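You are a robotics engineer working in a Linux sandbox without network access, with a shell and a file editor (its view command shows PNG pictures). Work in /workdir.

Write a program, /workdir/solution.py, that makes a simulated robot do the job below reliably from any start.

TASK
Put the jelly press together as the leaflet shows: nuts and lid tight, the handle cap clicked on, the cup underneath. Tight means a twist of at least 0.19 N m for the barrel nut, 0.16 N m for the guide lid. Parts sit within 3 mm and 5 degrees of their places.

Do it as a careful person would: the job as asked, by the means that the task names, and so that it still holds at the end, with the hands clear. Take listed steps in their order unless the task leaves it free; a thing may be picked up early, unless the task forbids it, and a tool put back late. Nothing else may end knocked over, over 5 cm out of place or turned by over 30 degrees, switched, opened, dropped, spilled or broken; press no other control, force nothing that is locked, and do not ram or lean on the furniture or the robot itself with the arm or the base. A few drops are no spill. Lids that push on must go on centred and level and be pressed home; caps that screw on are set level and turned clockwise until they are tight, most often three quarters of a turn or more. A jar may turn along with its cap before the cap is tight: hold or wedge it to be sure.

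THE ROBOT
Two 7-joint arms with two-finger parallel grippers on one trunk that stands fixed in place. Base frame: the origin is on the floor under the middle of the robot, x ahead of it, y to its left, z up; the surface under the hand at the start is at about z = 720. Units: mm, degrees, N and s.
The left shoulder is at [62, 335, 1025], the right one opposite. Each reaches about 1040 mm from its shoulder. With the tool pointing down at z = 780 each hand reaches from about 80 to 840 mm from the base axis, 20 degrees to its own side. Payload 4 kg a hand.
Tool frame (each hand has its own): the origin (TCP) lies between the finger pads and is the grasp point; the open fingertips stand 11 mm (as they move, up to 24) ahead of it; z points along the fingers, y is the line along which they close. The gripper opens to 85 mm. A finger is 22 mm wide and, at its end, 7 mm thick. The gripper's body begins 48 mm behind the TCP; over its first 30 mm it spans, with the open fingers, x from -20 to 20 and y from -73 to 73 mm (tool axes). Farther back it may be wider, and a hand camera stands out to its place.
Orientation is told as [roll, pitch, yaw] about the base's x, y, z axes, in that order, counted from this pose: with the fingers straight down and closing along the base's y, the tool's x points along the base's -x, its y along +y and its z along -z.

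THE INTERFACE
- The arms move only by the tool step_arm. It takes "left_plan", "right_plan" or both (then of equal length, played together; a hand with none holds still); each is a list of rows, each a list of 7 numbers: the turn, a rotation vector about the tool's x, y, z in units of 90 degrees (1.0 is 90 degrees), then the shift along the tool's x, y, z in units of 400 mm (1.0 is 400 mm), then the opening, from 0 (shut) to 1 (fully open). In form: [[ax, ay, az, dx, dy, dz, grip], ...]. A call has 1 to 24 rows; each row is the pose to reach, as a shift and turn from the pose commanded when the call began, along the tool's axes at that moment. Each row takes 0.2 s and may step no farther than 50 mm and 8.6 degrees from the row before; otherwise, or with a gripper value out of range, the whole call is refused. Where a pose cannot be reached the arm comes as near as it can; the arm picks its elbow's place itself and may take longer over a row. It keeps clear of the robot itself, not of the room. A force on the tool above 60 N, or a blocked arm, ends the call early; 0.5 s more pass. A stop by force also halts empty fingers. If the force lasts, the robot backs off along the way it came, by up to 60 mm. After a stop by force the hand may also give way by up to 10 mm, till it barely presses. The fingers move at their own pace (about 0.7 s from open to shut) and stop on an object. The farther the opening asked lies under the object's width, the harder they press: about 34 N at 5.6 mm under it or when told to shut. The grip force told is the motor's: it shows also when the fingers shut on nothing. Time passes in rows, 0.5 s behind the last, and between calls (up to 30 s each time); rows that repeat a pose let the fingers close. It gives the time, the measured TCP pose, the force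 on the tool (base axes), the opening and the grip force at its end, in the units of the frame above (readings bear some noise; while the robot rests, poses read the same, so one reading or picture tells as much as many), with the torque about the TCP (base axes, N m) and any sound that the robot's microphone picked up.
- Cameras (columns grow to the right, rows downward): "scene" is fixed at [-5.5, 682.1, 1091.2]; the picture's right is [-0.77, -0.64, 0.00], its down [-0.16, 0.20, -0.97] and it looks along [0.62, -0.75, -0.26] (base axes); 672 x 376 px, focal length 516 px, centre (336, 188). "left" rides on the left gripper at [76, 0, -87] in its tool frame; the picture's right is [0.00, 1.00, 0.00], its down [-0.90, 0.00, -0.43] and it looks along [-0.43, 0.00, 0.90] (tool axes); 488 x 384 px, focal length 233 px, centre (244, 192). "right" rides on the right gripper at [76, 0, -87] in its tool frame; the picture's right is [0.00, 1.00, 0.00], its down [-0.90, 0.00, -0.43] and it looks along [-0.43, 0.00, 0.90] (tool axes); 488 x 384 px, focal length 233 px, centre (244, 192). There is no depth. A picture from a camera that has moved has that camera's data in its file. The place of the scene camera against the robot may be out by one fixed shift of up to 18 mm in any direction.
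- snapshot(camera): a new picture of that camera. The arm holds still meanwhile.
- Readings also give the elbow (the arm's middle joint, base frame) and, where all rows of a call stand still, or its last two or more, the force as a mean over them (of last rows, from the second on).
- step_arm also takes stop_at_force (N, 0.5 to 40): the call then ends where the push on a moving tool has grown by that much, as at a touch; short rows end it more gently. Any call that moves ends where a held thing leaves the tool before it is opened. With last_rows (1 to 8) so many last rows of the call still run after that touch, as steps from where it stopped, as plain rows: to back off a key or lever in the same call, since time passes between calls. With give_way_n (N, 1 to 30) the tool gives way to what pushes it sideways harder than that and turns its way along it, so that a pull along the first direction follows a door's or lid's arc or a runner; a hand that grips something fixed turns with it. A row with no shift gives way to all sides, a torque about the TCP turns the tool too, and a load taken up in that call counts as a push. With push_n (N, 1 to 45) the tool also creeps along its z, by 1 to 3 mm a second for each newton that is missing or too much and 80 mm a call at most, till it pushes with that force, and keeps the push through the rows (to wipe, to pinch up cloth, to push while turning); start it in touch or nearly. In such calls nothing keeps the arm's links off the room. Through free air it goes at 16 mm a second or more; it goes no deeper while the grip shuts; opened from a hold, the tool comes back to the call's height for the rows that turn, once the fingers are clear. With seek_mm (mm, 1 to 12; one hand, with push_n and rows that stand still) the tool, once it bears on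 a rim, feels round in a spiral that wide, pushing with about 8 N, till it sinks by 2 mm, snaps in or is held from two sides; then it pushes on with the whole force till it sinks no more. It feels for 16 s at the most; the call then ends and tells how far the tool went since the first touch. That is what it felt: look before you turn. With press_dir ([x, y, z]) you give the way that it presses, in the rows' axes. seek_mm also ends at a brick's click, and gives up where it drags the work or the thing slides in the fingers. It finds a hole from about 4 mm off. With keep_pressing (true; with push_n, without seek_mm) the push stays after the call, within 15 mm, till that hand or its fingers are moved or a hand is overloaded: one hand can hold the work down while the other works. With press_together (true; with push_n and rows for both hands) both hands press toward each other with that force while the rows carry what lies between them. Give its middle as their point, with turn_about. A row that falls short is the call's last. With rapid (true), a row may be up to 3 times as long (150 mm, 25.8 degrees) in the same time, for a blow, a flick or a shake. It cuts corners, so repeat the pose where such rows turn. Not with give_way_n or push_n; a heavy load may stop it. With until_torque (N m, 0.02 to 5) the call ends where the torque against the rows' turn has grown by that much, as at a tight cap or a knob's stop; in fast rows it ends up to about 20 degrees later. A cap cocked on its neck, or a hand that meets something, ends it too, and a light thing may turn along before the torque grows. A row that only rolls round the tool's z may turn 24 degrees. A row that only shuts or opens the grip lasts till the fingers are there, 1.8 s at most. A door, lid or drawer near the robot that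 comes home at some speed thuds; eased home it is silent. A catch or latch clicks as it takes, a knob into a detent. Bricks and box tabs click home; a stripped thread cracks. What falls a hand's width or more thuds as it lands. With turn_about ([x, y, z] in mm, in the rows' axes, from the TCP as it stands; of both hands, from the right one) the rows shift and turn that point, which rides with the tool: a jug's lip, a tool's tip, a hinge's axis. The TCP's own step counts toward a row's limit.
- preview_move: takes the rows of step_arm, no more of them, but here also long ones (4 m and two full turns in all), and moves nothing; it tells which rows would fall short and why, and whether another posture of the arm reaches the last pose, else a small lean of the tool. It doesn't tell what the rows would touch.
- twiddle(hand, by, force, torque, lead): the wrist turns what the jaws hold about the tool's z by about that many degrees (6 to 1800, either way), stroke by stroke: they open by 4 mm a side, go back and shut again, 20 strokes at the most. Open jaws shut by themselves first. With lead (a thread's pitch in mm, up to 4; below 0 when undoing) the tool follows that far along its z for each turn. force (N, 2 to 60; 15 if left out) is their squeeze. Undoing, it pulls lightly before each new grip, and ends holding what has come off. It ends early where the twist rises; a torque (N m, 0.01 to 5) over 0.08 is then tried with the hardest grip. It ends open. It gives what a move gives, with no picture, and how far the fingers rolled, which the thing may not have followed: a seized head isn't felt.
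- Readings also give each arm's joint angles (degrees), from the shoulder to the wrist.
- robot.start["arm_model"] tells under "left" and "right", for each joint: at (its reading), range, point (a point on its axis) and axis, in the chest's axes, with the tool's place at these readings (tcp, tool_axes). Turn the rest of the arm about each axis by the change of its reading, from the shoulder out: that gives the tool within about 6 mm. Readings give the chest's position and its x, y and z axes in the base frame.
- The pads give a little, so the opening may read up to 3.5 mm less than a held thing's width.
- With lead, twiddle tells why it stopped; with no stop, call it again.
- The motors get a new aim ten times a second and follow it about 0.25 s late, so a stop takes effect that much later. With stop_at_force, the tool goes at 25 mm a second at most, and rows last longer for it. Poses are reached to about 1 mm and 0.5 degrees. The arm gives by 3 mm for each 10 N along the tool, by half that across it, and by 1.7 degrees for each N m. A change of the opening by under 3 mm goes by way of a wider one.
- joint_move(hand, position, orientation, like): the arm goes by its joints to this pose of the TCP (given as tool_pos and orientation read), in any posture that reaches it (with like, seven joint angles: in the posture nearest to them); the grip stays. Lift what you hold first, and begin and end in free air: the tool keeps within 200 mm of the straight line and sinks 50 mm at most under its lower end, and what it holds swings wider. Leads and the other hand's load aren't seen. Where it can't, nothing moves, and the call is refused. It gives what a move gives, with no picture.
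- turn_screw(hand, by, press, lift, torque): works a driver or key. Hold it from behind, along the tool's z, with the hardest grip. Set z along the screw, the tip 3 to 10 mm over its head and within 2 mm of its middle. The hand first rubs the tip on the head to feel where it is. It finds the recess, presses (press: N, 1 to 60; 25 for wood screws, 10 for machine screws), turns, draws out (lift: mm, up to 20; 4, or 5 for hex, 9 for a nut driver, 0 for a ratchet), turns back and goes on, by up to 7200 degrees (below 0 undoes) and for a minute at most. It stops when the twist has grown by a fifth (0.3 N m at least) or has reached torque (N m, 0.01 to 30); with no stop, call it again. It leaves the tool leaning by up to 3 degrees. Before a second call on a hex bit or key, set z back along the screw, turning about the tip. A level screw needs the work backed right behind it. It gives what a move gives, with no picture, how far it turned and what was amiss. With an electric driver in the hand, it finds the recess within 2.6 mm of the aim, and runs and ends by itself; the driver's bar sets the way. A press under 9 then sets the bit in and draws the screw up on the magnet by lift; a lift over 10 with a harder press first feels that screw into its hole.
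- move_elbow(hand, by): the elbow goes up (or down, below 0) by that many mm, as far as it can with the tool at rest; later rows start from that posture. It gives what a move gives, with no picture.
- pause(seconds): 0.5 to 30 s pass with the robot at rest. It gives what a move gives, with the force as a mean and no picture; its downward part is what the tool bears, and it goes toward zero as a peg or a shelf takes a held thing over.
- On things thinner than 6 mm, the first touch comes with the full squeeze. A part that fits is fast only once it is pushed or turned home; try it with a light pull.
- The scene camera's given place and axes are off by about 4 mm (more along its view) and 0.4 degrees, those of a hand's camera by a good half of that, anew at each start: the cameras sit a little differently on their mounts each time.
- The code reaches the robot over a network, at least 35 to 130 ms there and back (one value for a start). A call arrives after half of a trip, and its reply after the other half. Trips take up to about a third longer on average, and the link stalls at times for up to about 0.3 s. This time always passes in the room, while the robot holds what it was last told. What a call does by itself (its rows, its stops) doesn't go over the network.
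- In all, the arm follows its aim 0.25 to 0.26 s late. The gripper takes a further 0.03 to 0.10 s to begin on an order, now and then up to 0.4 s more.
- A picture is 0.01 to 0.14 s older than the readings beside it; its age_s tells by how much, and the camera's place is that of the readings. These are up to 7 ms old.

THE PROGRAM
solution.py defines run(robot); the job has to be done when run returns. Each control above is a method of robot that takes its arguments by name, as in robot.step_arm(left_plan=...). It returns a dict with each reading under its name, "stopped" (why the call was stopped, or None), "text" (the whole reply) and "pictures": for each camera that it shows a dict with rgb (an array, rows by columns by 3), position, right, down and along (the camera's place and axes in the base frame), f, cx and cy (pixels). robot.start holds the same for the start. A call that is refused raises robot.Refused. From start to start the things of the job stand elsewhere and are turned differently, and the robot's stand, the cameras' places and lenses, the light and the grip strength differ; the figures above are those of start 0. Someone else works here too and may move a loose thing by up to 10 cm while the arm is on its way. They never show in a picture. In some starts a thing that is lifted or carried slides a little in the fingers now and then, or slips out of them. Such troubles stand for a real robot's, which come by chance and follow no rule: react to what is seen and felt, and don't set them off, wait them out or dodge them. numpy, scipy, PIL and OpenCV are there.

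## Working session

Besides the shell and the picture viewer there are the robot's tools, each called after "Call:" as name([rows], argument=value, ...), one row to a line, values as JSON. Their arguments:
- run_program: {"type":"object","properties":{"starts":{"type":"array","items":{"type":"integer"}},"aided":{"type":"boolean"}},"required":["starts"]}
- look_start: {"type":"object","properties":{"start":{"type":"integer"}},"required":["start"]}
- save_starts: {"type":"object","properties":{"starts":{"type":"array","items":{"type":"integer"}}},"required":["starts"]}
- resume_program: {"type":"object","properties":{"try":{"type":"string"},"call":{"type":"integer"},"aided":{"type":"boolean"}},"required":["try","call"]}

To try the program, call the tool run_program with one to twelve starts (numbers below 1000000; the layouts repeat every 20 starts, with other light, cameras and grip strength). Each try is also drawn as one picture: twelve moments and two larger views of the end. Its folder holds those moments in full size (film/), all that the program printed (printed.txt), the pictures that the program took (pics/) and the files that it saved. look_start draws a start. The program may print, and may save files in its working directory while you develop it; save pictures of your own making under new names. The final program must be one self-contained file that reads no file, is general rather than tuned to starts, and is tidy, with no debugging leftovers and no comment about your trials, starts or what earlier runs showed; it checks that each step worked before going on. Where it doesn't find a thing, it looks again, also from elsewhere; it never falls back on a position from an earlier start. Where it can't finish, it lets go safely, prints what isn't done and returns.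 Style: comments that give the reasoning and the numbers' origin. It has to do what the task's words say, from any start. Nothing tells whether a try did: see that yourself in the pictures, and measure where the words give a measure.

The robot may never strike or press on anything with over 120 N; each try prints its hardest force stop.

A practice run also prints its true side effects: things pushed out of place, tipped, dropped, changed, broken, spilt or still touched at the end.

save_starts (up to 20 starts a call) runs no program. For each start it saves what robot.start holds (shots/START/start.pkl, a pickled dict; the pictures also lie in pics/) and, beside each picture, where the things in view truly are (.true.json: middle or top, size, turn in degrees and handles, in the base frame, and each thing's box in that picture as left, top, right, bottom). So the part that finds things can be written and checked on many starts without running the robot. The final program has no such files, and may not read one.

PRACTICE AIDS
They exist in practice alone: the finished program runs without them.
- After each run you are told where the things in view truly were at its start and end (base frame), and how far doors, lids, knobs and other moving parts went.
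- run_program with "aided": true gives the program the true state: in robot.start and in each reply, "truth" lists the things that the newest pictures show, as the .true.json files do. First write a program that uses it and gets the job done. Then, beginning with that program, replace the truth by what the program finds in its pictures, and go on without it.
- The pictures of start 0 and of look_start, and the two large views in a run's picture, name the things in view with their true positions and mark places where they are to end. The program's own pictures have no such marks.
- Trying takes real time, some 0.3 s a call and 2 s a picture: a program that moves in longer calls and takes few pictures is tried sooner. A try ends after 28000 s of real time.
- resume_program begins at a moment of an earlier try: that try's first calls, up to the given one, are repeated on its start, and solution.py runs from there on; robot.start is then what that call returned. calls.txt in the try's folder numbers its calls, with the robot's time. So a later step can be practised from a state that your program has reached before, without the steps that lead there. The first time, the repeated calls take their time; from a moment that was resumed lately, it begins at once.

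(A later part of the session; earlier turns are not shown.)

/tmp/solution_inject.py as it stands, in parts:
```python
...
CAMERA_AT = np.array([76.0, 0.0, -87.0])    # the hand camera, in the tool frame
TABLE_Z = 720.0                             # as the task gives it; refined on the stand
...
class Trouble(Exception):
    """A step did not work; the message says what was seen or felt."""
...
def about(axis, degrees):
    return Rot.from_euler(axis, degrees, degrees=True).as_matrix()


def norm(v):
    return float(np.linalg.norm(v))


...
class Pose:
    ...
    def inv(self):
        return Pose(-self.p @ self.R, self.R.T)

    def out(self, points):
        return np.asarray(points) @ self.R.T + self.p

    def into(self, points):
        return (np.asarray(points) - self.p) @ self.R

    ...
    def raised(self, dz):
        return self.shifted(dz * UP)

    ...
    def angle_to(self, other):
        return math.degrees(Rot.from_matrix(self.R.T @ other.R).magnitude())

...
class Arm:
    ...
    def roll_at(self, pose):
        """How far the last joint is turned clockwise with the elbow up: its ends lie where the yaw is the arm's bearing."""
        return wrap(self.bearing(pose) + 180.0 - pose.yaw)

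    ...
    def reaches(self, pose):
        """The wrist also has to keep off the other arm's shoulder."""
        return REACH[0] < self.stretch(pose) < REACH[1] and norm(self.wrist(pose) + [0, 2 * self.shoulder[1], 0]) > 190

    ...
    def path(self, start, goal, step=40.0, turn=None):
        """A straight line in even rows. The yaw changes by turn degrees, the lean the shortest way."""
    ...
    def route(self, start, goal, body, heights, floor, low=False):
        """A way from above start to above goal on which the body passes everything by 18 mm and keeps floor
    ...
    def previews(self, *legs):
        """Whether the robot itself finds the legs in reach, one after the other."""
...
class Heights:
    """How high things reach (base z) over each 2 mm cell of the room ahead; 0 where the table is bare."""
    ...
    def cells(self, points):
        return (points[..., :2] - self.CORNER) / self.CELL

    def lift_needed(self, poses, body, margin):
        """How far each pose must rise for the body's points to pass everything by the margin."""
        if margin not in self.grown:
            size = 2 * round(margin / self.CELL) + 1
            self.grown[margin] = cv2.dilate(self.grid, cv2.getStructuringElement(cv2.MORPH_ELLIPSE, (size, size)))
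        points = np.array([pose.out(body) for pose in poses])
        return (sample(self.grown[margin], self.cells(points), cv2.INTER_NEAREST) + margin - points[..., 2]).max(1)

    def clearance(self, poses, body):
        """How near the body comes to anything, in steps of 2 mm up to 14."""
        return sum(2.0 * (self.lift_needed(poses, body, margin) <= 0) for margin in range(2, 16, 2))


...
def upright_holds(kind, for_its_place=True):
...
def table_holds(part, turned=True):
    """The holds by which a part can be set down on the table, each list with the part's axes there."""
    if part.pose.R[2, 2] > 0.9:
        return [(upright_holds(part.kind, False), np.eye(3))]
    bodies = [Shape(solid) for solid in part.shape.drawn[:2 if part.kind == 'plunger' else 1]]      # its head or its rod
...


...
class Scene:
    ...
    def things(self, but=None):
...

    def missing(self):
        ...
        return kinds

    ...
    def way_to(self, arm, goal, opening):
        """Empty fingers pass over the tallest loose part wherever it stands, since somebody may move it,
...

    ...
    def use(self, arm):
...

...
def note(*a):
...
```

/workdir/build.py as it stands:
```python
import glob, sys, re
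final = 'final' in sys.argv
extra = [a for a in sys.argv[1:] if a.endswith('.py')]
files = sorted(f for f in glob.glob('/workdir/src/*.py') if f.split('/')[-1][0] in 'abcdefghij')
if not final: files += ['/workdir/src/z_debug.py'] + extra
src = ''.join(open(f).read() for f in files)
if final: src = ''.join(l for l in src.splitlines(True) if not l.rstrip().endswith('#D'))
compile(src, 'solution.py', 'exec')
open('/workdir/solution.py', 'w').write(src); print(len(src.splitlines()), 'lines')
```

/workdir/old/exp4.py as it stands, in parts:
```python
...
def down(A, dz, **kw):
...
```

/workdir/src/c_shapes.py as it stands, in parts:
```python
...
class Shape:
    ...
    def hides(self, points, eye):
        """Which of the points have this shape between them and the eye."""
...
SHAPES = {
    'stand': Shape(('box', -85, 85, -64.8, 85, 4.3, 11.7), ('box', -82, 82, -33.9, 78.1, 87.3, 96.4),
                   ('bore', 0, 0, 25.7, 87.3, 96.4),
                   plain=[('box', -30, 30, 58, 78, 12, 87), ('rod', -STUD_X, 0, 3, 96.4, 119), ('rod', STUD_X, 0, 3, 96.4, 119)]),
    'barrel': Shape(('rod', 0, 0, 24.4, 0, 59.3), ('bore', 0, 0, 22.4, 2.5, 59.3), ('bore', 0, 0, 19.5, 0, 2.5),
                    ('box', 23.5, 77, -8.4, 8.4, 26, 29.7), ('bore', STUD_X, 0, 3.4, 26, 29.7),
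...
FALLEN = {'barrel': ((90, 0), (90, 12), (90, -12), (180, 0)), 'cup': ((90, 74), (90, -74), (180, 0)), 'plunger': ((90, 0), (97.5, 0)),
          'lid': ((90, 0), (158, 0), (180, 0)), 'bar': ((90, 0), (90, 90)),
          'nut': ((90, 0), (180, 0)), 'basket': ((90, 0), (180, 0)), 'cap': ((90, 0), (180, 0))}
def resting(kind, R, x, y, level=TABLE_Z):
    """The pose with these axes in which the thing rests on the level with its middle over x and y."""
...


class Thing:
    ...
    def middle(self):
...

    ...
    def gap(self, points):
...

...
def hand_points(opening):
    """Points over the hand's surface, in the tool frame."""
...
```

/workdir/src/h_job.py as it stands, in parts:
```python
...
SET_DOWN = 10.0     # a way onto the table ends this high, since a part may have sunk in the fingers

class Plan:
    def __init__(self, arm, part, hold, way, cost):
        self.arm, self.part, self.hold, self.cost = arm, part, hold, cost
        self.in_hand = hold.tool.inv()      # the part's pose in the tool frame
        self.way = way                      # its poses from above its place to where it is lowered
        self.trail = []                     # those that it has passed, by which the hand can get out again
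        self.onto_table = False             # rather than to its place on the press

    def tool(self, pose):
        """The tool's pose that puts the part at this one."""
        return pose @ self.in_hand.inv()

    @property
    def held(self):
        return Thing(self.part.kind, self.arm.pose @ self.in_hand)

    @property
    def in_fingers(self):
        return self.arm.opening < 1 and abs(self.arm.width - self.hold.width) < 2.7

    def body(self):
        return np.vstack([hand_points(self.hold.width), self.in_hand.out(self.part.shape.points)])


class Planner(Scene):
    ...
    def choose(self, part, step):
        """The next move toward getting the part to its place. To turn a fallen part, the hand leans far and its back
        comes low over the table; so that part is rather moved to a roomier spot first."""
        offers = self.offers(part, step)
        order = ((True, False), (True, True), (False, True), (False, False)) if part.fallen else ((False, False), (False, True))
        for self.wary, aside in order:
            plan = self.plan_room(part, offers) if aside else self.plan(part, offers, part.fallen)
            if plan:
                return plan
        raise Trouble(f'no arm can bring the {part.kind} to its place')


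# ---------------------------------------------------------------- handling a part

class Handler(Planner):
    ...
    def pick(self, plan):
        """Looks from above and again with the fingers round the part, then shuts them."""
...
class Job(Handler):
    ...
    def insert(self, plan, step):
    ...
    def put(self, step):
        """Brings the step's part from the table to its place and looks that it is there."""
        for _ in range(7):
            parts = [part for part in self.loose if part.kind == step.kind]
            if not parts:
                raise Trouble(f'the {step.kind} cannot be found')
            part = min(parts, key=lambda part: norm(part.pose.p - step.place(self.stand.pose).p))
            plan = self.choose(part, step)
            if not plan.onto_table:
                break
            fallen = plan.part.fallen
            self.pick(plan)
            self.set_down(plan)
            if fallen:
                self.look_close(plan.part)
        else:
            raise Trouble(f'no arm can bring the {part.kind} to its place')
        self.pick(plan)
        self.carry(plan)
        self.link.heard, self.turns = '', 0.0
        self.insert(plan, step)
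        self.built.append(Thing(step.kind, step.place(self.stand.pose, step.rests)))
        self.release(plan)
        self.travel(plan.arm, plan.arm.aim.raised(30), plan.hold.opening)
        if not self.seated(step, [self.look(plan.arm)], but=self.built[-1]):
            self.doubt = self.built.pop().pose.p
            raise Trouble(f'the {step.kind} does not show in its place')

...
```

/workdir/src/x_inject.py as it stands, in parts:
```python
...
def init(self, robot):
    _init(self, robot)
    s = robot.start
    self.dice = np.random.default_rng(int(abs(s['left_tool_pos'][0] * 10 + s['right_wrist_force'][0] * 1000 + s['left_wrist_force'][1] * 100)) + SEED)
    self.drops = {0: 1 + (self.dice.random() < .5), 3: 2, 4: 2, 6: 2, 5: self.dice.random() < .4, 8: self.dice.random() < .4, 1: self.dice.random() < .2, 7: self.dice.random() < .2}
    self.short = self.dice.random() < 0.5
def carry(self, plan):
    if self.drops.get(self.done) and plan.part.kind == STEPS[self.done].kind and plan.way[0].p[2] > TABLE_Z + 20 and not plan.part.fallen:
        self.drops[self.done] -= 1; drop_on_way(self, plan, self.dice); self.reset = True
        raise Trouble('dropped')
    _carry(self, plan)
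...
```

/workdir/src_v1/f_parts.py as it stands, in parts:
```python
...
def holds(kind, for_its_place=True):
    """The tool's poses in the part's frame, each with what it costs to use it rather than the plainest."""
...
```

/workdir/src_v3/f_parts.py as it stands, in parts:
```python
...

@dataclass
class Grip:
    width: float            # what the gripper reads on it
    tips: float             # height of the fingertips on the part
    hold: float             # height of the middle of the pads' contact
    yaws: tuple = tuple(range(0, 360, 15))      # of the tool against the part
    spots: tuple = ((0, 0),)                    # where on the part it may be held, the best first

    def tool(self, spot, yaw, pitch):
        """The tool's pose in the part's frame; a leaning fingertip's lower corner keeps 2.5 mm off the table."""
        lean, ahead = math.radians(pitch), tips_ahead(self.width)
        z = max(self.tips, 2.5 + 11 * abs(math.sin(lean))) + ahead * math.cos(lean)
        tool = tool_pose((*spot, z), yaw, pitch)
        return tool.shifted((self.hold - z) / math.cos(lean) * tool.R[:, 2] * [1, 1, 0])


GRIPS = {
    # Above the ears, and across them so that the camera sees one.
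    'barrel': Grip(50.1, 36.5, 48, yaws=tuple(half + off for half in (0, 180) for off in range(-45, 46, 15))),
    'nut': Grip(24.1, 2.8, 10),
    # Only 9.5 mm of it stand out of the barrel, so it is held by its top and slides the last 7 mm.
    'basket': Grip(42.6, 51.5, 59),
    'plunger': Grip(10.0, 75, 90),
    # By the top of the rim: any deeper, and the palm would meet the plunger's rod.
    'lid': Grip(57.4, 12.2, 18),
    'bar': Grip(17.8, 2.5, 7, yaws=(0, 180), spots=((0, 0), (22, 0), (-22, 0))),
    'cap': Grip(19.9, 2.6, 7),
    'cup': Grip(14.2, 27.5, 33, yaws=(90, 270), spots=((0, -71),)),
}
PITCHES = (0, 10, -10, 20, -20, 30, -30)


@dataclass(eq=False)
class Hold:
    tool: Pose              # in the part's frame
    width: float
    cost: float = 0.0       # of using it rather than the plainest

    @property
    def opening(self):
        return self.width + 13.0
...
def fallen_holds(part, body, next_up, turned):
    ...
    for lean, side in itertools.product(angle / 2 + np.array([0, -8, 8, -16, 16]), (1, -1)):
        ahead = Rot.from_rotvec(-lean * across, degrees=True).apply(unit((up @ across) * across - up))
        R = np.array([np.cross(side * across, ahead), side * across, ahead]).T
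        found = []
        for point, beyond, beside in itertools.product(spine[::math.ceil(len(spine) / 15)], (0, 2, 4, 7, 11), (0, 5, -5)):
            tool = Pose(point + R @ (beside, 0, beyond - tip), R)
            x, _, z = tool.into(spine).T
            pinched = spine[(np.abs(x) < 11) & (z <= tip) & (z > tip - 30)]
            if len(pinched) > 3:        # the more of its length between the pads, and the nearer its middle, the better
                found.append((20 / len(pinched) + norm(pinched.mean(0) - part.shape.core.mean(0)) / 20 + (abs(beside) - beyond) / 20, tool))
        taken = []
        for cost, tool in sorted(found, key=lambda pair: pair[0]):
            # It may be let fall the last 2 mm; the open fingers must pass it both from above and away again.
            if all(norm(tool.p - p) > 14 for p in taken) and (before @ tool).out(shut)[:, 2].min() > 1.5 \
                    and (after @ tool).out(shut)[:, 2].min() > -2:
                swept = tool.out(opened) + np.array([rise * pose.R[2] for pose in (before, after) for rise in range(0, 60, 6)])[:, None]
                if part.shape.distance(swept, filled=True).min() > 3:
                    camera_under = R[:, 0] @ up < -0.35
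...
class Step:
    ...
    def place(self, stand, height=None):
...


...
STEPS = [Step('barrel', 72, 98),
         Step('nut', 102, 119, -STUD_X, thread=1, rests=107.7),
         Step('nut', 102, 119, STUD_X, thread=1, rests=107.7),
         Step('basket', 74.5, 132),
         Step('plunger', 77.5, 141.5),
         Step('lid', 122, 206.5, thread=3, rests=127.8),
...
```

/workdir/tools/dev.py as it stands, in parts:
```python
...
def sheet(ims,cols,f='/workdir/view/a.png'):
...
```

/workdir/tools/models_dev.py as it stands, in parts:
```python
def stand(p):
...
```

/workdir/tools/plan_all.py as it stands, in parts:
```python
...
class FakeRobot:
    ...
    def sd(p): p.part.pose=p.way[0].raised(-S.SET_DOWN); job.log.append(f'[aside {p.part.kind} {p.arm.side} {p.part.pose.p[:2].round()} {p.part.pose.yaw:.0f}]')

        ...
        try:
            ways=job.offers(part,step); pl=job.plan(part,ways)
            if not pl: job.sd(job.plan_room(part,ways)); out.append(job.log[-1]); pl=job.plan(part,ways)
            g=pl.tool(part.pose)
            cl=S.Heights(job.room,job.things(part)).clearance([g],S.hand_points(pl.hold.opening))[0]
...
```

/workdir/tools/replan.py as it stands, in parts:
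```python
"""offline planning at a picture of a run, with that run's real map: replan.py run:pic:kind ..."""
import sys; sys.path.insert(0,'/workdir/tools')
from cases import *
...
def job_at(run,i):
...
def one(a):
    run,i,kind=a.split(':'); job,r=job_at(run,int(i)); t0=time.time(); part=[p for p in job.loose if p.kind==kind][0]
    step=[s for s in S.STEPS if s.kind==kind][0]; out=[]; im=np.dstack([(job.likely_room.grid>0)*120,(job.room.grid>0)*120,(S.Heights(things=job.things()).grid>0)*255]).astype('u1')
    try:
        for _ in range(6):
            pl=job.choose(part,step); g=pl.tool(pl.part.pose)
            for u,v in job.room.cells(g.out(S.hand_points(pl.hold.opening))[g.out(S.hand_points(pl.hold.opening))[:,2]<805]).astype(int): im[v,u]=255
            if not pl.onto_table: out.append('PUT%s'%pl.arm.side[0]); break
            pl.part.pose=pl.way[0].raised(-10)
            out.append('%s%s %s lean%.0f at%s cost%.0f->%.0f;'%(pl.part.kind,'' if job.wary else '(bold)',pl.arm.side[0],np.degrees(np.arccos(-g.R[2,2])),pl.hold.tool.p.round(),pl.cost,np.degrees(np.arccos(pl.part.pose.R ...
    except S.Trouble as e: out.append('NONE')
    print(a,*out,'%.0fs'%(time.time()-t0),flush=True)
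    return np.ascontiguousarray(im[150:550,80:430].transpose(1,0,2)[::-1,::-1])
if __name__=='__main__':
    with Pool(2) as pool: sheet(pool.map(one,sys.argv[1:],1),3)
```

View /workdir/view/a.png

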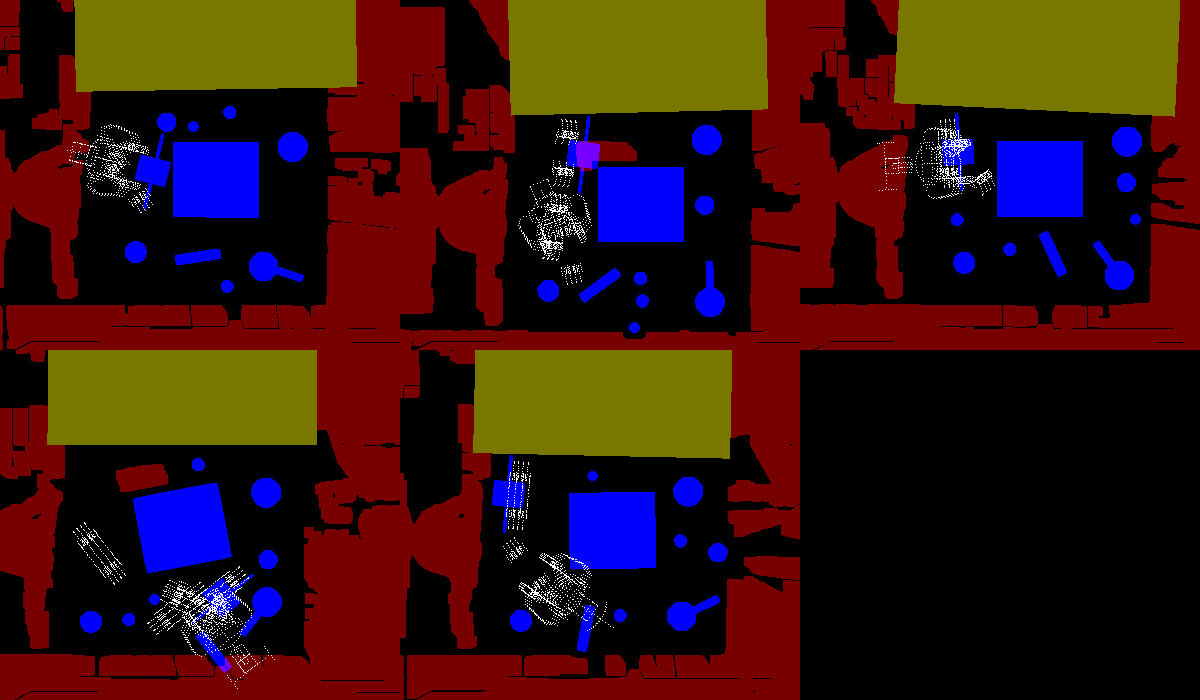

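```bash
cd /workdir && python3 - <<'E'
import re
s=open('src/h_job.py').read()
a=s.index('class Plan:'); b=s.index('# ---------------------------------------------------------------- handling a part')
new='''@dataclass
class Offer:
    """Holds on a part, and the ways that it may be brought in them."""
    holds: list
    ways: list
    onto_table: bool = True     # rather than to its place on the press


class Plan:
    def __init__(self, arm, part, hold, way, onto_table, cost):
        self.arm, self.part, self.hold, self.onto_table, self.cost = arm, part, hold, onto_table, cost
        self.in_hand = hold.tool.inv()      # the part's pose in the tool frame
        self.way = way                      # its poses from above its place to where it is lowered
        self.trail = []                     # those that it has passed, by which the hand can get out again

    def tool(self, pose):
        """The tool's pose that puts the part at this one."""
        return pose @ self.in_hand.inv()

    @property
    def held(self):
        return Thing(self.part.kind, self.arm.pose @ self.in_hand)

    @property
    def in_fingers(self):
        return self.arm.opening < 1 and abs(self.arm.width - self.hold.width) < 2.7

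    def body(self):
        return np.vstack([hand_points(self.hold.width), self.in_hand.out(self.part.shape.points)])


class Planner(Scene):
    def __init__(self, robot):
        super().__init__(robot)
        self.failed = []        # arms and grasps that went wrong: others are preferred, and none is tried a third time
        self.wary = False       # whether the hand must keep off all that is only likely to stand round the work

    def options(self, part, offers, most=math.inf):
        """The plans among the offers that the arms reach and that leave the hand room, with so many ways to a hold at most."""
        everything, *maps = (Heights(room, self.things(part)) for room in (self.likely_room, self.room, self.likely_room))
        for heights in maps:        # the holds themselves keep the fingers off what the part rests on
            heights.grid[heights.grid < part.pose.out(part.shape.points)[:, 2].min()] = 0
        top = part.pose.out(part.shape.points[::4])
        top = self.stand.pose.into(top[top[:, 2] > part.middle[2]])
        for offer in [offer for offer in offers if offer.holds and offer.ways]:
            grasps = [part.pose @ hold.tool for hold in offer.holds]
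            hand = hand_points(offer.holds[0].opening)
            sure, likely = (heights.clearance(grasps, hand) for heights in maps)
            for hold, grasp, room, likely_room in zip(offer.holds, grasps, sure, likely):
                arms = [arm for arm in self.arms if (likely_room if self.wary else room) >= 2 and arm.reaches(grasp)]
                if not arms or grasp.out(hand)[:, 2].min() < TABLE_Z + 1:
                    continue
                ways = offer.ways
                if offer.onto_table:
                    lifts = everything.lift_needed([way[0].raised(-SET_DOWN) @ hold.tool for way in ways], hand, 8)
                    ways = [way for way, lift in zip(ways, lifts) if lift <= 0]
                # Room round the hand counts most, then sight of the part, an easy posture and a short way.
                hidden = self.stand.shape.hides(top, self.stand.pose.into(grasp.out(CAMERA_AT))).mean()
                cost = hold.cost + 40 / room + (14 - likely_room) / 7 + 3 * (likely_room == 0) + 5 * hidden
                for arm in arms:
                    tried = sum(other is arm and norm(pose.p - grasp.p) < 30 and pose.angle_to(grasp) < 40
                                for other, pose in self.failed)
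                    for way in ways[::1 + int(len(ways) / most)] if tried < 2 else []:
                        tools = [grasp] + [pose @ hold.tool for pose in way]
                        if all(map(arm.reaches, tools)):
                            rolling = np.abs(np.diff([arm.roll] + [arm.roll_at(tool) for tool in tools])).sum() / 300
                            length = (norm(arm.aim.p - grasp.p) + norm(grasp.p - tools[1].p)) / 600 + norm(way[-1].p - way[0].p) / 40
                            effort = max(map(arm.strain, tools)) + rolling + length
                            yield Plan(arm, part, hold, way, offer.onto_table, cost + 3 * tried + effort)

    def carrying_way(self, plan, start, heights=None):
        """Low, so that a part that slips doesn't fall far, but over any part whose place isn't known."""
        heights = heights or Heights(self.likely_room, self.things(plan.part))
        unknown = self.missing()
        if plan.part not in self.loose:
            unknown.remove(plan.part.kind)
        floor = 20 + max([0] + [SHAPES[kind].high[2] for kind in unknown])
        return plan.arm.route(start, plan.tool(plan.way[0]), plan.body(), heights, floor, low=True)

    def plan(self, part, offers):
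        """The best option whose whole way is in reach, or None. The robot is asked twice at most about a hold and arm."""
        heights, asked = Heights(self.likely_room, self.things(part)), []
        for plan in sorted(self.options(part, offers), key=lambda plan: plan.cost)[:1500]:
            arm, grasp, opening = plan.arm, plan.tool(part.pose), plan.hold.opening
            if asked.count((arm, plan.hold)) == 2:
                continue
            legs = [[grasp] + self.carrying_way(plan, grasp, heights), [plan.tool(pose) for pose in plan.way]]
            if all(map(arm.reaches, legs[0])):
                asked.append((arm, plan.hold))
                if arm.reaches(self.way_to(arm, grasp, opening)[-1]):
                    self.use(arm)
                    if arm.previews(self.way_to(arm, grasp, opening), *legs):
                        return plan
            if len(asked) == 40:
                break
        return None

    def spare_ways(self, part, R):
        """Ways onto the roomiest spots between where the things stood at first, which are surely on the table."""
        heights = Heights(self.likely_room, self.things(part))
        inside = np.zeros(heights.grid.shape, np.uint8)
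        cv2.fillConvexPoly(inside, cv2.convexHull(heights.cells(self.first_spots).astype(np.int32)), 1)
        room = cv2.distanceTransform(np.uint8(heights.grid == 0), cv2.DIST_L2, 5) * inside
        places = []
        for _ in range(10):
            row, column = np.unravel_index(np.argmax(room), room.shape)
            cv2.circle(room, (int(column), int(row)), 20, 0, -1)
            spot = Heights.CORNER + Heights.CELL * np.array([column, row])
            places += [resting(part.kind, about('z', yaw) @ R, *spot) for yaw in range(0, 360, 30)]
        return [[pose.raised(SET_DOWN)] for pose, room in zip(places, heights.clearance(places, part.shape.points)) if room > 10]

    def table_offers(self, part, turned):
        return [Offer(holds, self.spare_ways(part, R)) for holds, R in table_holds(part, turned)]

    def plan_room(self, part, offers, itself=True):
        """A plan to move a part that no hand can take on from where it is, or else the neighbour in its way."""
        def least_cost():
            return min((plan.cost for plan in self.options(part, offers[:2], 6)), default=math.inf)

        def cost_with(moved, pose):
            stood, moved.pose = moved.pose, pose
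            cost, moved.pose = least_cost(), stood
            return cost

        # A move only helps if it opens an option that is better than those which the robot has just turned down.
        to_beat, points = least_cost() - 1, part.pose.out(part.shape.points)
        for moved in sorted(self.loose, key=lambda other: (other is not part, other.gap(points).min()))[not itself:4]:
            if moved is not part and cost_with(moved, moved.pose.raised(-TABLE_Z)) >= to_beat:
                continue
            lists, (R, *_) = zip(*table_holds(moved, turned=False))
            ways = [(cost_with(moved, way[0].raised(-SET_DOWN)), way) for way in self.spare_ways(moved, R)]
            ways = [way for cost, way in sorted(ways, key=lambda pair: pair[0]) if cost < to_beat]
            for count in (6, 20, len(ways)):
                plan = self.plan(moved, [Offer(holds, ways[:count]) for holds in lists])
                if plan:
                    note('aside', moved.kind, plan.arm.side, plan.way[0].p.round(), round(plan.way[0].yaw))  #D
                    return plan
        return None

    def plans(self, part, step):
        """The moves that would get the part nearer to its place, the most welcome first; None where there is none."""
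        self.wary = part.fallen
        if not part.fallen:
            offers = [Offer(upright_holds(part.kind), step.ways(self.stand.pose), onto_table=False)]
            yield self.plan(part, offers)
        else:
            # To turn it up, the hand leans far and its back comes low over the table. Where that is crowded,
            # the part goes to a roomier spot first, and before that the neighbour that hinders this.
            offers = self.table_offers(part, turned=True)
            yield self.plan(part, offers)
        yield self.plan_room(part, offers)
        yield self.plan_room(part, self.table_offers(part, turned=False), itself=False)
        if self.wary:
            self.wary = False
            yield self.plan_room(part, offers)
            yield self.plan(part, offers)


'''
s=s[:a]+new+s[b:]
open('src/h_job.py','w').write(s)
import sys; sys.path.insert(0,'tools'); from sub import sub
sub('h_job.py',("""            plan = self.choose(part, step)
            if not plan.onto_table:
                break
""","""            plan = next(filter(None, self.plans(part, step)), None)
            if not plan or not plan.onto_table:
                break
"""),
("""        else:
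            raise Trouble(f'no arm can bring the {part.kind} to its place')
        self.pick(plan)
""","""        if not plan or plan.onto_table:
            raise Trouble(f'no arm can bring the {part.kind} to its place')
        self.pick(plan)
"""))
E
sed -i 's/pl=job.choose(part,step); g=/pl=next(filter(None,job.plans(part,step)),None)\n            if not pl: out.append("NONE"); break\n            g=/' tools/replan.py
export OMP_NUM_THREADS=1 OPENBLAS_NUM_THREADS=1; python3 tools/replan.py 023_start0:21:barrel 023_start4:21:barrel 023_start7:30:barrel 023_start9:37:barrel 023_start2:46:barrel 023_start3:51:basket
```

```text
023_start0:21:barrel barrel l lean0 at[-2. 10. 48.] cost7->90; barrel r lean45 at[-2.  7. 56.] cost11->0; PUTl 10s
023_start4:21:barrel barrel l lean8 at[-3. 16. 63.] cost10->90; barrel l lean29 at[-2.  9. 53.] cost12->0; PUTl 10s
023_start7:30:barrel barrel l lean0 at[-2. 10. 48.] cost5->90; barrel l lean37 at[-2.  8. 54.] cost9->0; PUTr 8s
023_start2:46:barrel barrel l lean0 at[ 2. 10. 48.] cost5->90; barrel l lean45 at[ 1.  7. 70.] cost12->0; PUTl 10s
023_start9:37:barrel barrel(bold) l lean0 at[ 0. 11. 44.] cost5->90; barrel(bold) l lean45 at[ 0.  8. 56.] cost11->0; PUTl 29s
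023_start3:51:basket basket(bold) l lean0 at[ 0. 12. 31.] cost10->90; basket l lean45 at[ 0.  8. 40.] cost4->0; PUTl 51s
```

```bash
cd /workdir && python3 - <<'E'
import sys; sys.path.insert(0,'tools'); from sub import sub
sub('f_parts.py',("            if len(pinched) > 3:        # the more of its length between the pads, and the nearer its middle, the better\n",
"            # The more of its length between the pads, and the nearer its middle, the better.\n            if len(pinched) > min(9, len(spine) / 3):\n"))
E
cat > tools/monte.py <<'E'
"""offline planning for random lying poses on the real maps: monte.py kind count [seed]"""
import sys; sys.path.insert(0,'/workdir/tools')
from replan import *
def one(a):
    s,kind,k=a; job,r=job_at(f'023_start{s}',12); rng=np.random.default_rng(1000*s+k); t0=time.time()
    n=[i for i,st in enumerate(S.STEPS) if st.kind==kind][0]; step=S.STEPS[n]
    for st in S.STEPS[:n]:
        job.loose.remove([p for p in job.loose if p.kind==st.kind][0]); job.built.append(S.Thing(st.kind,st.place(job.stand.pose)))
    part=[p for p in job.loose if p.kind==kind][0]; home=part.pose.p; H=S.Heights(job.likely_room,job.things(part))
    rests=[x for x in S.FALLEN[kind] if x[0]<100] if rng.random()<.85 else S.FALLEN[kind]
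    while True:
        xy=home+rng.random()*(job.stand.pose.p-home)+rng.normal(0,60,3); lean,spin=rests[rng.integers(len(rests))]
        part.pose=S.resting(kind,S.about('z',rng.random()*360)@S.about('x',lean)@S.about('z',spin),*xy[:2])
        if H.lift_needed([part.pose],part.shape.points,2)[0]<=0: break
    out=[]; start=part.middle[:2].round(); im=np.dstack([(job.likely_room.grid>0)*120,(job.room.grid>0)*120,(S.Heights(things=job.things()).grid>0)*255]).astype('u1')
    for u,v in job.room.cells(part.pose.out(part.shape.points[part.shape.points[:,2]>part.shape.high[2]-1])).astype(int): im[v,u]=(255,255,0)
    for _ in range(7):
        pl=next(filter(None,job.plans(part,step)),None)
        if not pl: out.append('NONE'); break
        g=pl.tool(pl.part.pose)
        if not pl.onto_table: out.append('PUT'); break
        hit=S.Heights(job.likely_room).clearance([g],S.hand_points(pl.hold.opening))[0]==0
        pl.part.pose=pl.way[0].raised(-10)
        out.append('%s%s%s %.0f>%.0f;'%(pl.part.kind,'' if job.wary else '(bold)','HIT'*int(hit),np.degrees(np.arccos(-g.R[2,2])),np.degrees(np.arccos(pl.part.pose.R[2,2].clip(-1,1)))))
    print(s,k,lean,start,*out,'%.0fs'%(time.time()-t0),flush=True)
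    if out[-1]!='PUT' or 'HIT' in ''.join(out):
        im=np.ascontiguousarray(im[200:500,100:400].transpose(1,0,2)[::-1,::-1]); cv2.putText(im,f'{s} {k}',(5,20),0,.6,(255,255,255)); return im
if __name__=='__main__':
    k0=int(sys.argv[3]) if len(sys.argv)>3 else 0
    with Pool(2) as pool: ims=[i for i in pool.map(one,[(s,sys.argv[1],k) for s in (0,1,2,3,4,5,7,9,11,12,13,14) for k in range(k0,k0+int(sys.argv[2]))],1) if i is not None]
    if ims: sheet(ims,4)
E
export OMP_NUM_THREADS=1 OPENBLAS_NUM_THREADS=1; time python3 tools/monte.py barrel 3
```

```text
0 1 90 [533. 190.] barrel 0>90; barrel 37>0; PUT 9s
0 0 90 [596. 224.] barrel 0>90; barrel 37>0; PUT 9s
1 0 90 [734. 166.] barrel 0>90; barrel 29>0; PUT 8s
0 2 90 [458. 226.] barrel 0>90; barrel 37>0; PUT 9s
1 1 90 [660. 163.] barrel 29>0; PUT 2s
1 2 90 [752.  71.] barrel 16>90; barrel 29>0; PUT 8s
2 0 90 [437. 215.] barrel 0>90; barrel 53>0; PUT 8s
2 1 90 [453. 241.] barrel 0>90; barrel 29>0; PUT 8s
2 2 90 [499. 248.] barrel 0>90; barrel 45>0; PUT 9s
3 0 90 [444.  22.] barrel 16>90; barrel 37>0; PUT 9s
3 1 90 [606. 166.] barrel 0>90; barrel 37>0; PUT 9s
3 2 90 [506. 186.] barrel 0>90; barrel 29>0; PUT 8s
4 0 90 [451. 173.] barrel 0>90; barrel 45>0; PUT 8s
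4 1 90 [456. 183.] barrel 0>90; barrel 61>0; PUT 8s
5 0 90 [513. 279.] barrel 45>0; PUT 2s
4 2 90 [513. 215.] barrel 8>90; barrel 0>90; barrel 37>0; PUT 14s
5 2 90 [531. 211.] barrel 45>0; PUT 2s
5 1 90 [412. 230.] barrel 0>90; barrel 37>0; PUT 11s
7 0 90 [542. 164.] barrel 37>0; PUT 2s
7 1 90 [490. 206.] barrel 0>90; barrel 29>0; PUT 7s
9 0 90 [459. 281.] barrel 16>90; barrel 45>0; PUT 7s
9 1 90 [456. 299.] barrel 0>90; barrel 45>0; PUT 8s
7 2 90 [590. 142.] barrel(bold) 0>90; barrel(bold) 0>90; barrel(bold)HIT 45>0; PUT 34s
11 0 90 [634. -25.] barrel 0>90; barrel 29>0; PUT 6s
9 2 180 [530. 283.] barrel(bold) nan>180; barrel(bold)HIT 61>90; barrel(bold) nan>90; barrel(bold)HIT 45>0; PUT 50s
11 1 90 [593. -66.] barrel(bold) 16>90; barrel(bold) 0>90; barrel(bold)HIT 61>0; PUT 33s
12 0 90 [597. 303.] barrel 29>0; PUT 2s
12 1 90 [614. 259.] barrel 45>0; PUT 2s
12 2 90 [517. 276.] barrel 0>90; barrel 45>0; PUT 9s
11 2 90 [687.   9.] plunger 20>0; NONE 25s
13 0 90 [638. 296.] barrel 0>90; barrel 37>0; PUT 7s
13 1 90 [576. 306.] barrel 0>90; barrel 37>0; PUT 8s
13 2 90 [620. 322.] barrel 0>90; barrel 37>0; PUT 8s
14 0 90 [465. 125.] barrel 0>90; barrel 29>0; PUT 7s
14 2 90 [535. 183.] barrel 0>90; barrel 29>0; PUT 7s
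14 1 180 [571. 121.] barrel 0>180; barrel 53>90; barrel 0>90; barrel 45>0; PUT 18s/workdir/tools/monte.py:24: RuntimeWarning: invalid value encountered in arccos
  out.append('%s%s%s %.0f>%.0f;'%(pl.part.kind,'' if job.wary else '(bold)','HIT'*int(hit),np.degrees(np.arccos(-g.R[2,2])),np.degrees(np.arccos(pl.part.pose.R[2,2].clip(-1,1)))))

real	3m38.788s
user	7m8.133s
sys	0m3.260s
```

View /workdir/view/a.png

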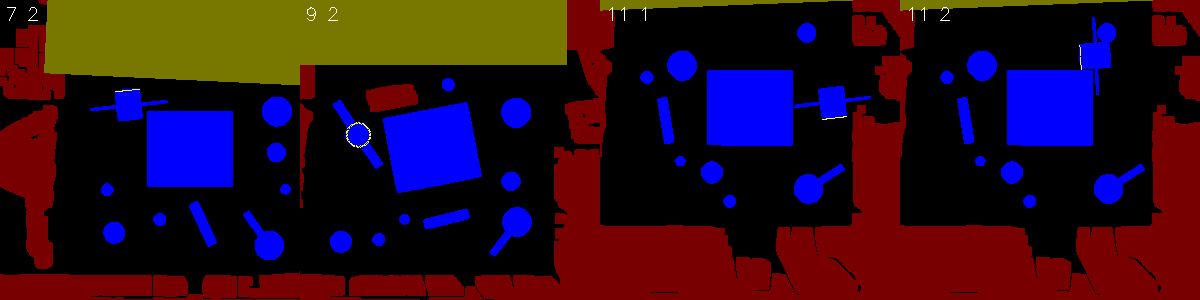

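```bash
cd /workdir && python3 - <<'E'
s=open('tools/plan_all.py').read()
s=s.replace("""            ways=job.offers(part,step); pl=job.plan(part,ways)
            if not pl: job.sd(job.plan_room(part,ways)); out.append(job.log[-1]); pl=job.plan(part,ways)
""","""            pl=next(filter(None,job.plans(part,step)))
            if pl.onto_table: job.sd(pl); out.append(job.log[-1]); pl=next(filter(None,job.plans(part,step)))
""")
open('tools/plan_all.py','w').write(s)
E
export OMP_NUM_THREADS=1 OPENBLAS_NUM_THREADS=1; python3 tools/monte.py basket 2 2>/dev/null; python3 tools/monte.py plunger 2 2>/dev/null
```

```text
0 0 90 [331. 229.] basket 45>0; PUT 1s
0 1 90 [355. 159.] basket 16>90; basket 45>0; PUT 15s
1 0 90 [661. 191.] basket 0>90; basket 45>0; PUT 18s
1 1 90 [537. 144.] basket 0>90; basket 45>0; PUT 19s
2 1 90 [305. 227.] basket 45>0; PUT 1s
2 0 90 [417. 286.] basket 0>90; basket 45>0; PUT 17s
3 0 90 [491. 117.] basket 16>90; basket 45>0; PUT 18s
4 0 90 [326. 168.] basket 45>0; PUT 1s
3 1 180 [575. 168.] basket 45>90; basket 8>90; basket 45>0; PUT 20s
4 1 90 [377. 202.] basket 45>0; PUT 1s
5 0 90 [398.  70.] basket 53>0; PUT 1s
5 1 90 [343. 108.] basket 45>0; PUT 1s
7 0 90 [396. 114.] basket 45>0; PUT 1s
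7 1 90 [371. 152.] basket 45>0; PUT 1s
9 0 90 [507. 286.] basket 37>0; PUT 1s
11 0 90 [392.  79.] basket 45>0; PUT 1s
9 1 90 [427. 304.] basket 0>90; basket 45>0; PUT 12s
12 0 90 [470. 229.] basket 45>0; PUT 1s
11 1 180 [703. 155.] basket 8>180; basket 45>90; basket 45>0; PUT 24s
13 0 90 [493. 259.] basket 45>0; PUT 1s
12 1 90 [498. 180.] basket 8>90; basket 45>0; PUT 16s
14 0 90 [396. 112.] basket 37>0; PUT 1s
13 1 90 [567.   7.] basket 8>90; basket 45>0; PUT 15s
14 1 180 [416. 108.] basket 45>90; basket 8>90; basket 45>0; PUT 17s
0 0 97.5 [619. 145.] plunger 57>0; PUT 1s
0 1 90 [486. 198.] plunger 45>0; PUT 1s
1 0 90 [671.  87.] plunger 53>0; PUT 1s
2 0 90 [414. -86.] plunger 37>0; PUT 1s
2 1 90 [460. -98.] plunger 29>0; PUT 1s
3 0 90 [ 511. -149.] plunger 29>0; PUT 1s
3 1 97.5 [ 577. -123.] plunger 49>0; PUT 1s
4 0 90 [ 488. -181.] plunger 29>0; PUT 1s
4 1 97.5 [ 453. -103.] plunger 0>98; plunger 49>0; PUT 13s
5 0 90 [414. -37.] plunger 37>0; PUT 1s
5 1 90 [369.  39.] plunger 29>0; PUT 1s
7 0 90 [ 395. -128.] plunger 29>0; PUT 1s
1 1 90 [528. -88.] lid 0>0; plunger 8>90; plunger 45>0; PUT 50s
7 1 90 [ 521. -112.] plunger 8>90; plunger 45>0; PUT 22s
9 0 97.5 [475.   5.] plunger 0>98; plunger 41>0; PUT 12s
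11 0 97.5 [608. -34.] plunger 8>98; plunger 49>0; PUT 10s
9 1 97.5 [390. -19.] plunger 0>98; plunger 49>0; PUT 13s
12 0 97.5 [504. 258.] plunger 49>0; PUT 1s
12 1 90 [481. 167.] plunger 45>0; PUT 1s
13 0 97.5 [510.  31.] plunger 49>0; PUT 1s
13 1 97.5 [455.  87.] plunger 41>0; PUT 1s
11 1 97.5 [578. -30.] plunger 8>98; plunger 49>0; PUT 10s
14 1 97.5 [617.   5.] plunger 49>0; PUT 1s
14 0 90 [622. -20.] plunger 8>90; plunger 45>0; PUT 17s
```

```bash
cd /workdir && export OMP_NUM_THREADS=1 OPENBLAS_NUM_THREADS=1; (python3 tools/plan_all.py 0 1 2 3 4 5 6 7 8 9 > /tmp/a.txt &  python3 tools/plan_all.py 10 11 12 13 14 15 16 17 18 19 > /tmp/b.txt; wait); cat /tmp/a.txt /tmp/b.txt
```

```text
0  barr:L+0 nut:L+10 nut:L+0 bask:L+0 plun:L+0 lid:L+0 bar:L+0 cap:L+20 cup:L-14 3s
1  barr:L-10 nut:L+0 nut:L+0 bask:L+0 plun:R+0 lid:R+0 bar:L+0 cap:L+0 [aside cup left [327.  31.] 120] cup:R-14 8s
2  barr:L+0 nut:L+0 nut:L-10 bask:L+0 plun:L+0 lid:L+0 bar:R+0 cap:L+10/c10 cup:R-14 3s
3  barr:L+0 nut:L+0 nut:L+0 bask:L+0 plun:L+0 lid:R+0 bar:L+0 cap:L+0 cup:L-8/side 4s
4  barr:L+0/c12 nut:L+0/c12 nut:L+0 bask:R+0 plun:R+0 lid:R+0 bar:R+0 cap:R+0 cup:R-14 4s
5  barr:L+0 nut:L+0 nut:L+0 bask:L+0 plun:L+0 lid:L+0 bar:L+0 cap:R+0 cup:L-14 4s
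6 (no leaflet) barr:L+0 nut:L+0 nut:L+0 bask:L+0 plun:L+0 lid:R-10 bar:R+0 cap:R+0 cup:L-14 4s
7  barr:L+0 nut:L+0 nut:L+0 bask:L+0 plun:L+0 lid:R+0 bar:L+0 cap:L+0 cup:R-8/c8 4s
8  barr:L+0 nut:R+0 nut:L+0 bask:L+0 plun:L+0 lid:L+0 bar:R-10 cap:R+0 cup:R-8 4s
9  barr:L+0 nut:L-10 nut:L+10/c12 bask:L+0 plun:L+0 lid:L+0 bar:L+0 cap:L+0 cup:R-14 4s
10 (no leaflet) barr:L+0 nut:R-10/c10 nut:R+0 bask:R+0 plun:R+0 lid:R+0 bar:R+0 cap:R+0 cup:R-14 3s
11  barr:R+20 nut:L+0 nut:L+0 bask:L+0 plun:L+20 lid:L+0 bar:L+0 cap:L+0 cup:R-14 3s
12  barr:L+0 nut:L+0/c12 nut:L+0 bask:L+0 plun:L+0 lid:L+0 bar:L+0 cap:L+0 cup:L-14 3s
13  barr:L+0 nut:L+0 nut:L+0 bask:L+0 plun:L+0 lid:R+20/c12 bar:L+0 cap:L+0 cup:L-14 3s
14  barr:L+0 nut:L+0 nut:R-10 bask:R+0 plun:R+0 lid:R+0 bar:R+0 cap:R+0 cup:L-14 4s
15  barr:L+0 nut:L+0 nut:L+10 bask:L+0 plun:L+0 lid:R+0 bar:R+0 cap:L-10 cup:L-14 3s
16  barr:L+0 nut:L+0 nut:L+0 bask:L+0 plun:L+0 lid:R+0 bar:R-30/c2 cap:L-10/c12 cup:L-14 3s
17  barr:L+0 nut:L+0 nut:L+0 bask:L+0 plun:L+0 lid:R+0 bar:R+0 cap:R+0 cup:R-14 4s
18  barr:L+0 nut:L+0/c8 nut:L+10 bask:L+0 plun:L+0 lid:R+0 bar:R+0 cap:R+10 cup:L-14 3s
19  barr:L+0 nut:L+0 nut:L+0 bask:L+0 plun:L+20 lid:R+0 bar:R+10 cap:L+0 cup:R-14 3s
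```

```bash
cd /workdir && python3 - <<'E'
import sys; sys.path.insert(0,'tools'); from sub import sub
sub('x_inject.py',("and plan.way[0].p[2] > TABLE_Z + 20 and not plan.part.fallen:","and not plan.onto_table:"),
("{0: 1 + (self.dice.random() < .5), 3: 2, 4: 2, 6: 2, 5: self.dice.random() < .4, 8: self.dice.random() < .4,","{0: 2, 3: 1, 4: 1, 6: 1, 5: self.dice.random() < .3, 8: self.dice.random() < .3,"))
E
python3 build.py src/x_inject.py && python3 -c "import ast;ast.parse(open('solution.py').read())"; rm -rf src_v4; cp -r src src_v4
```

```text
1867 lines
```

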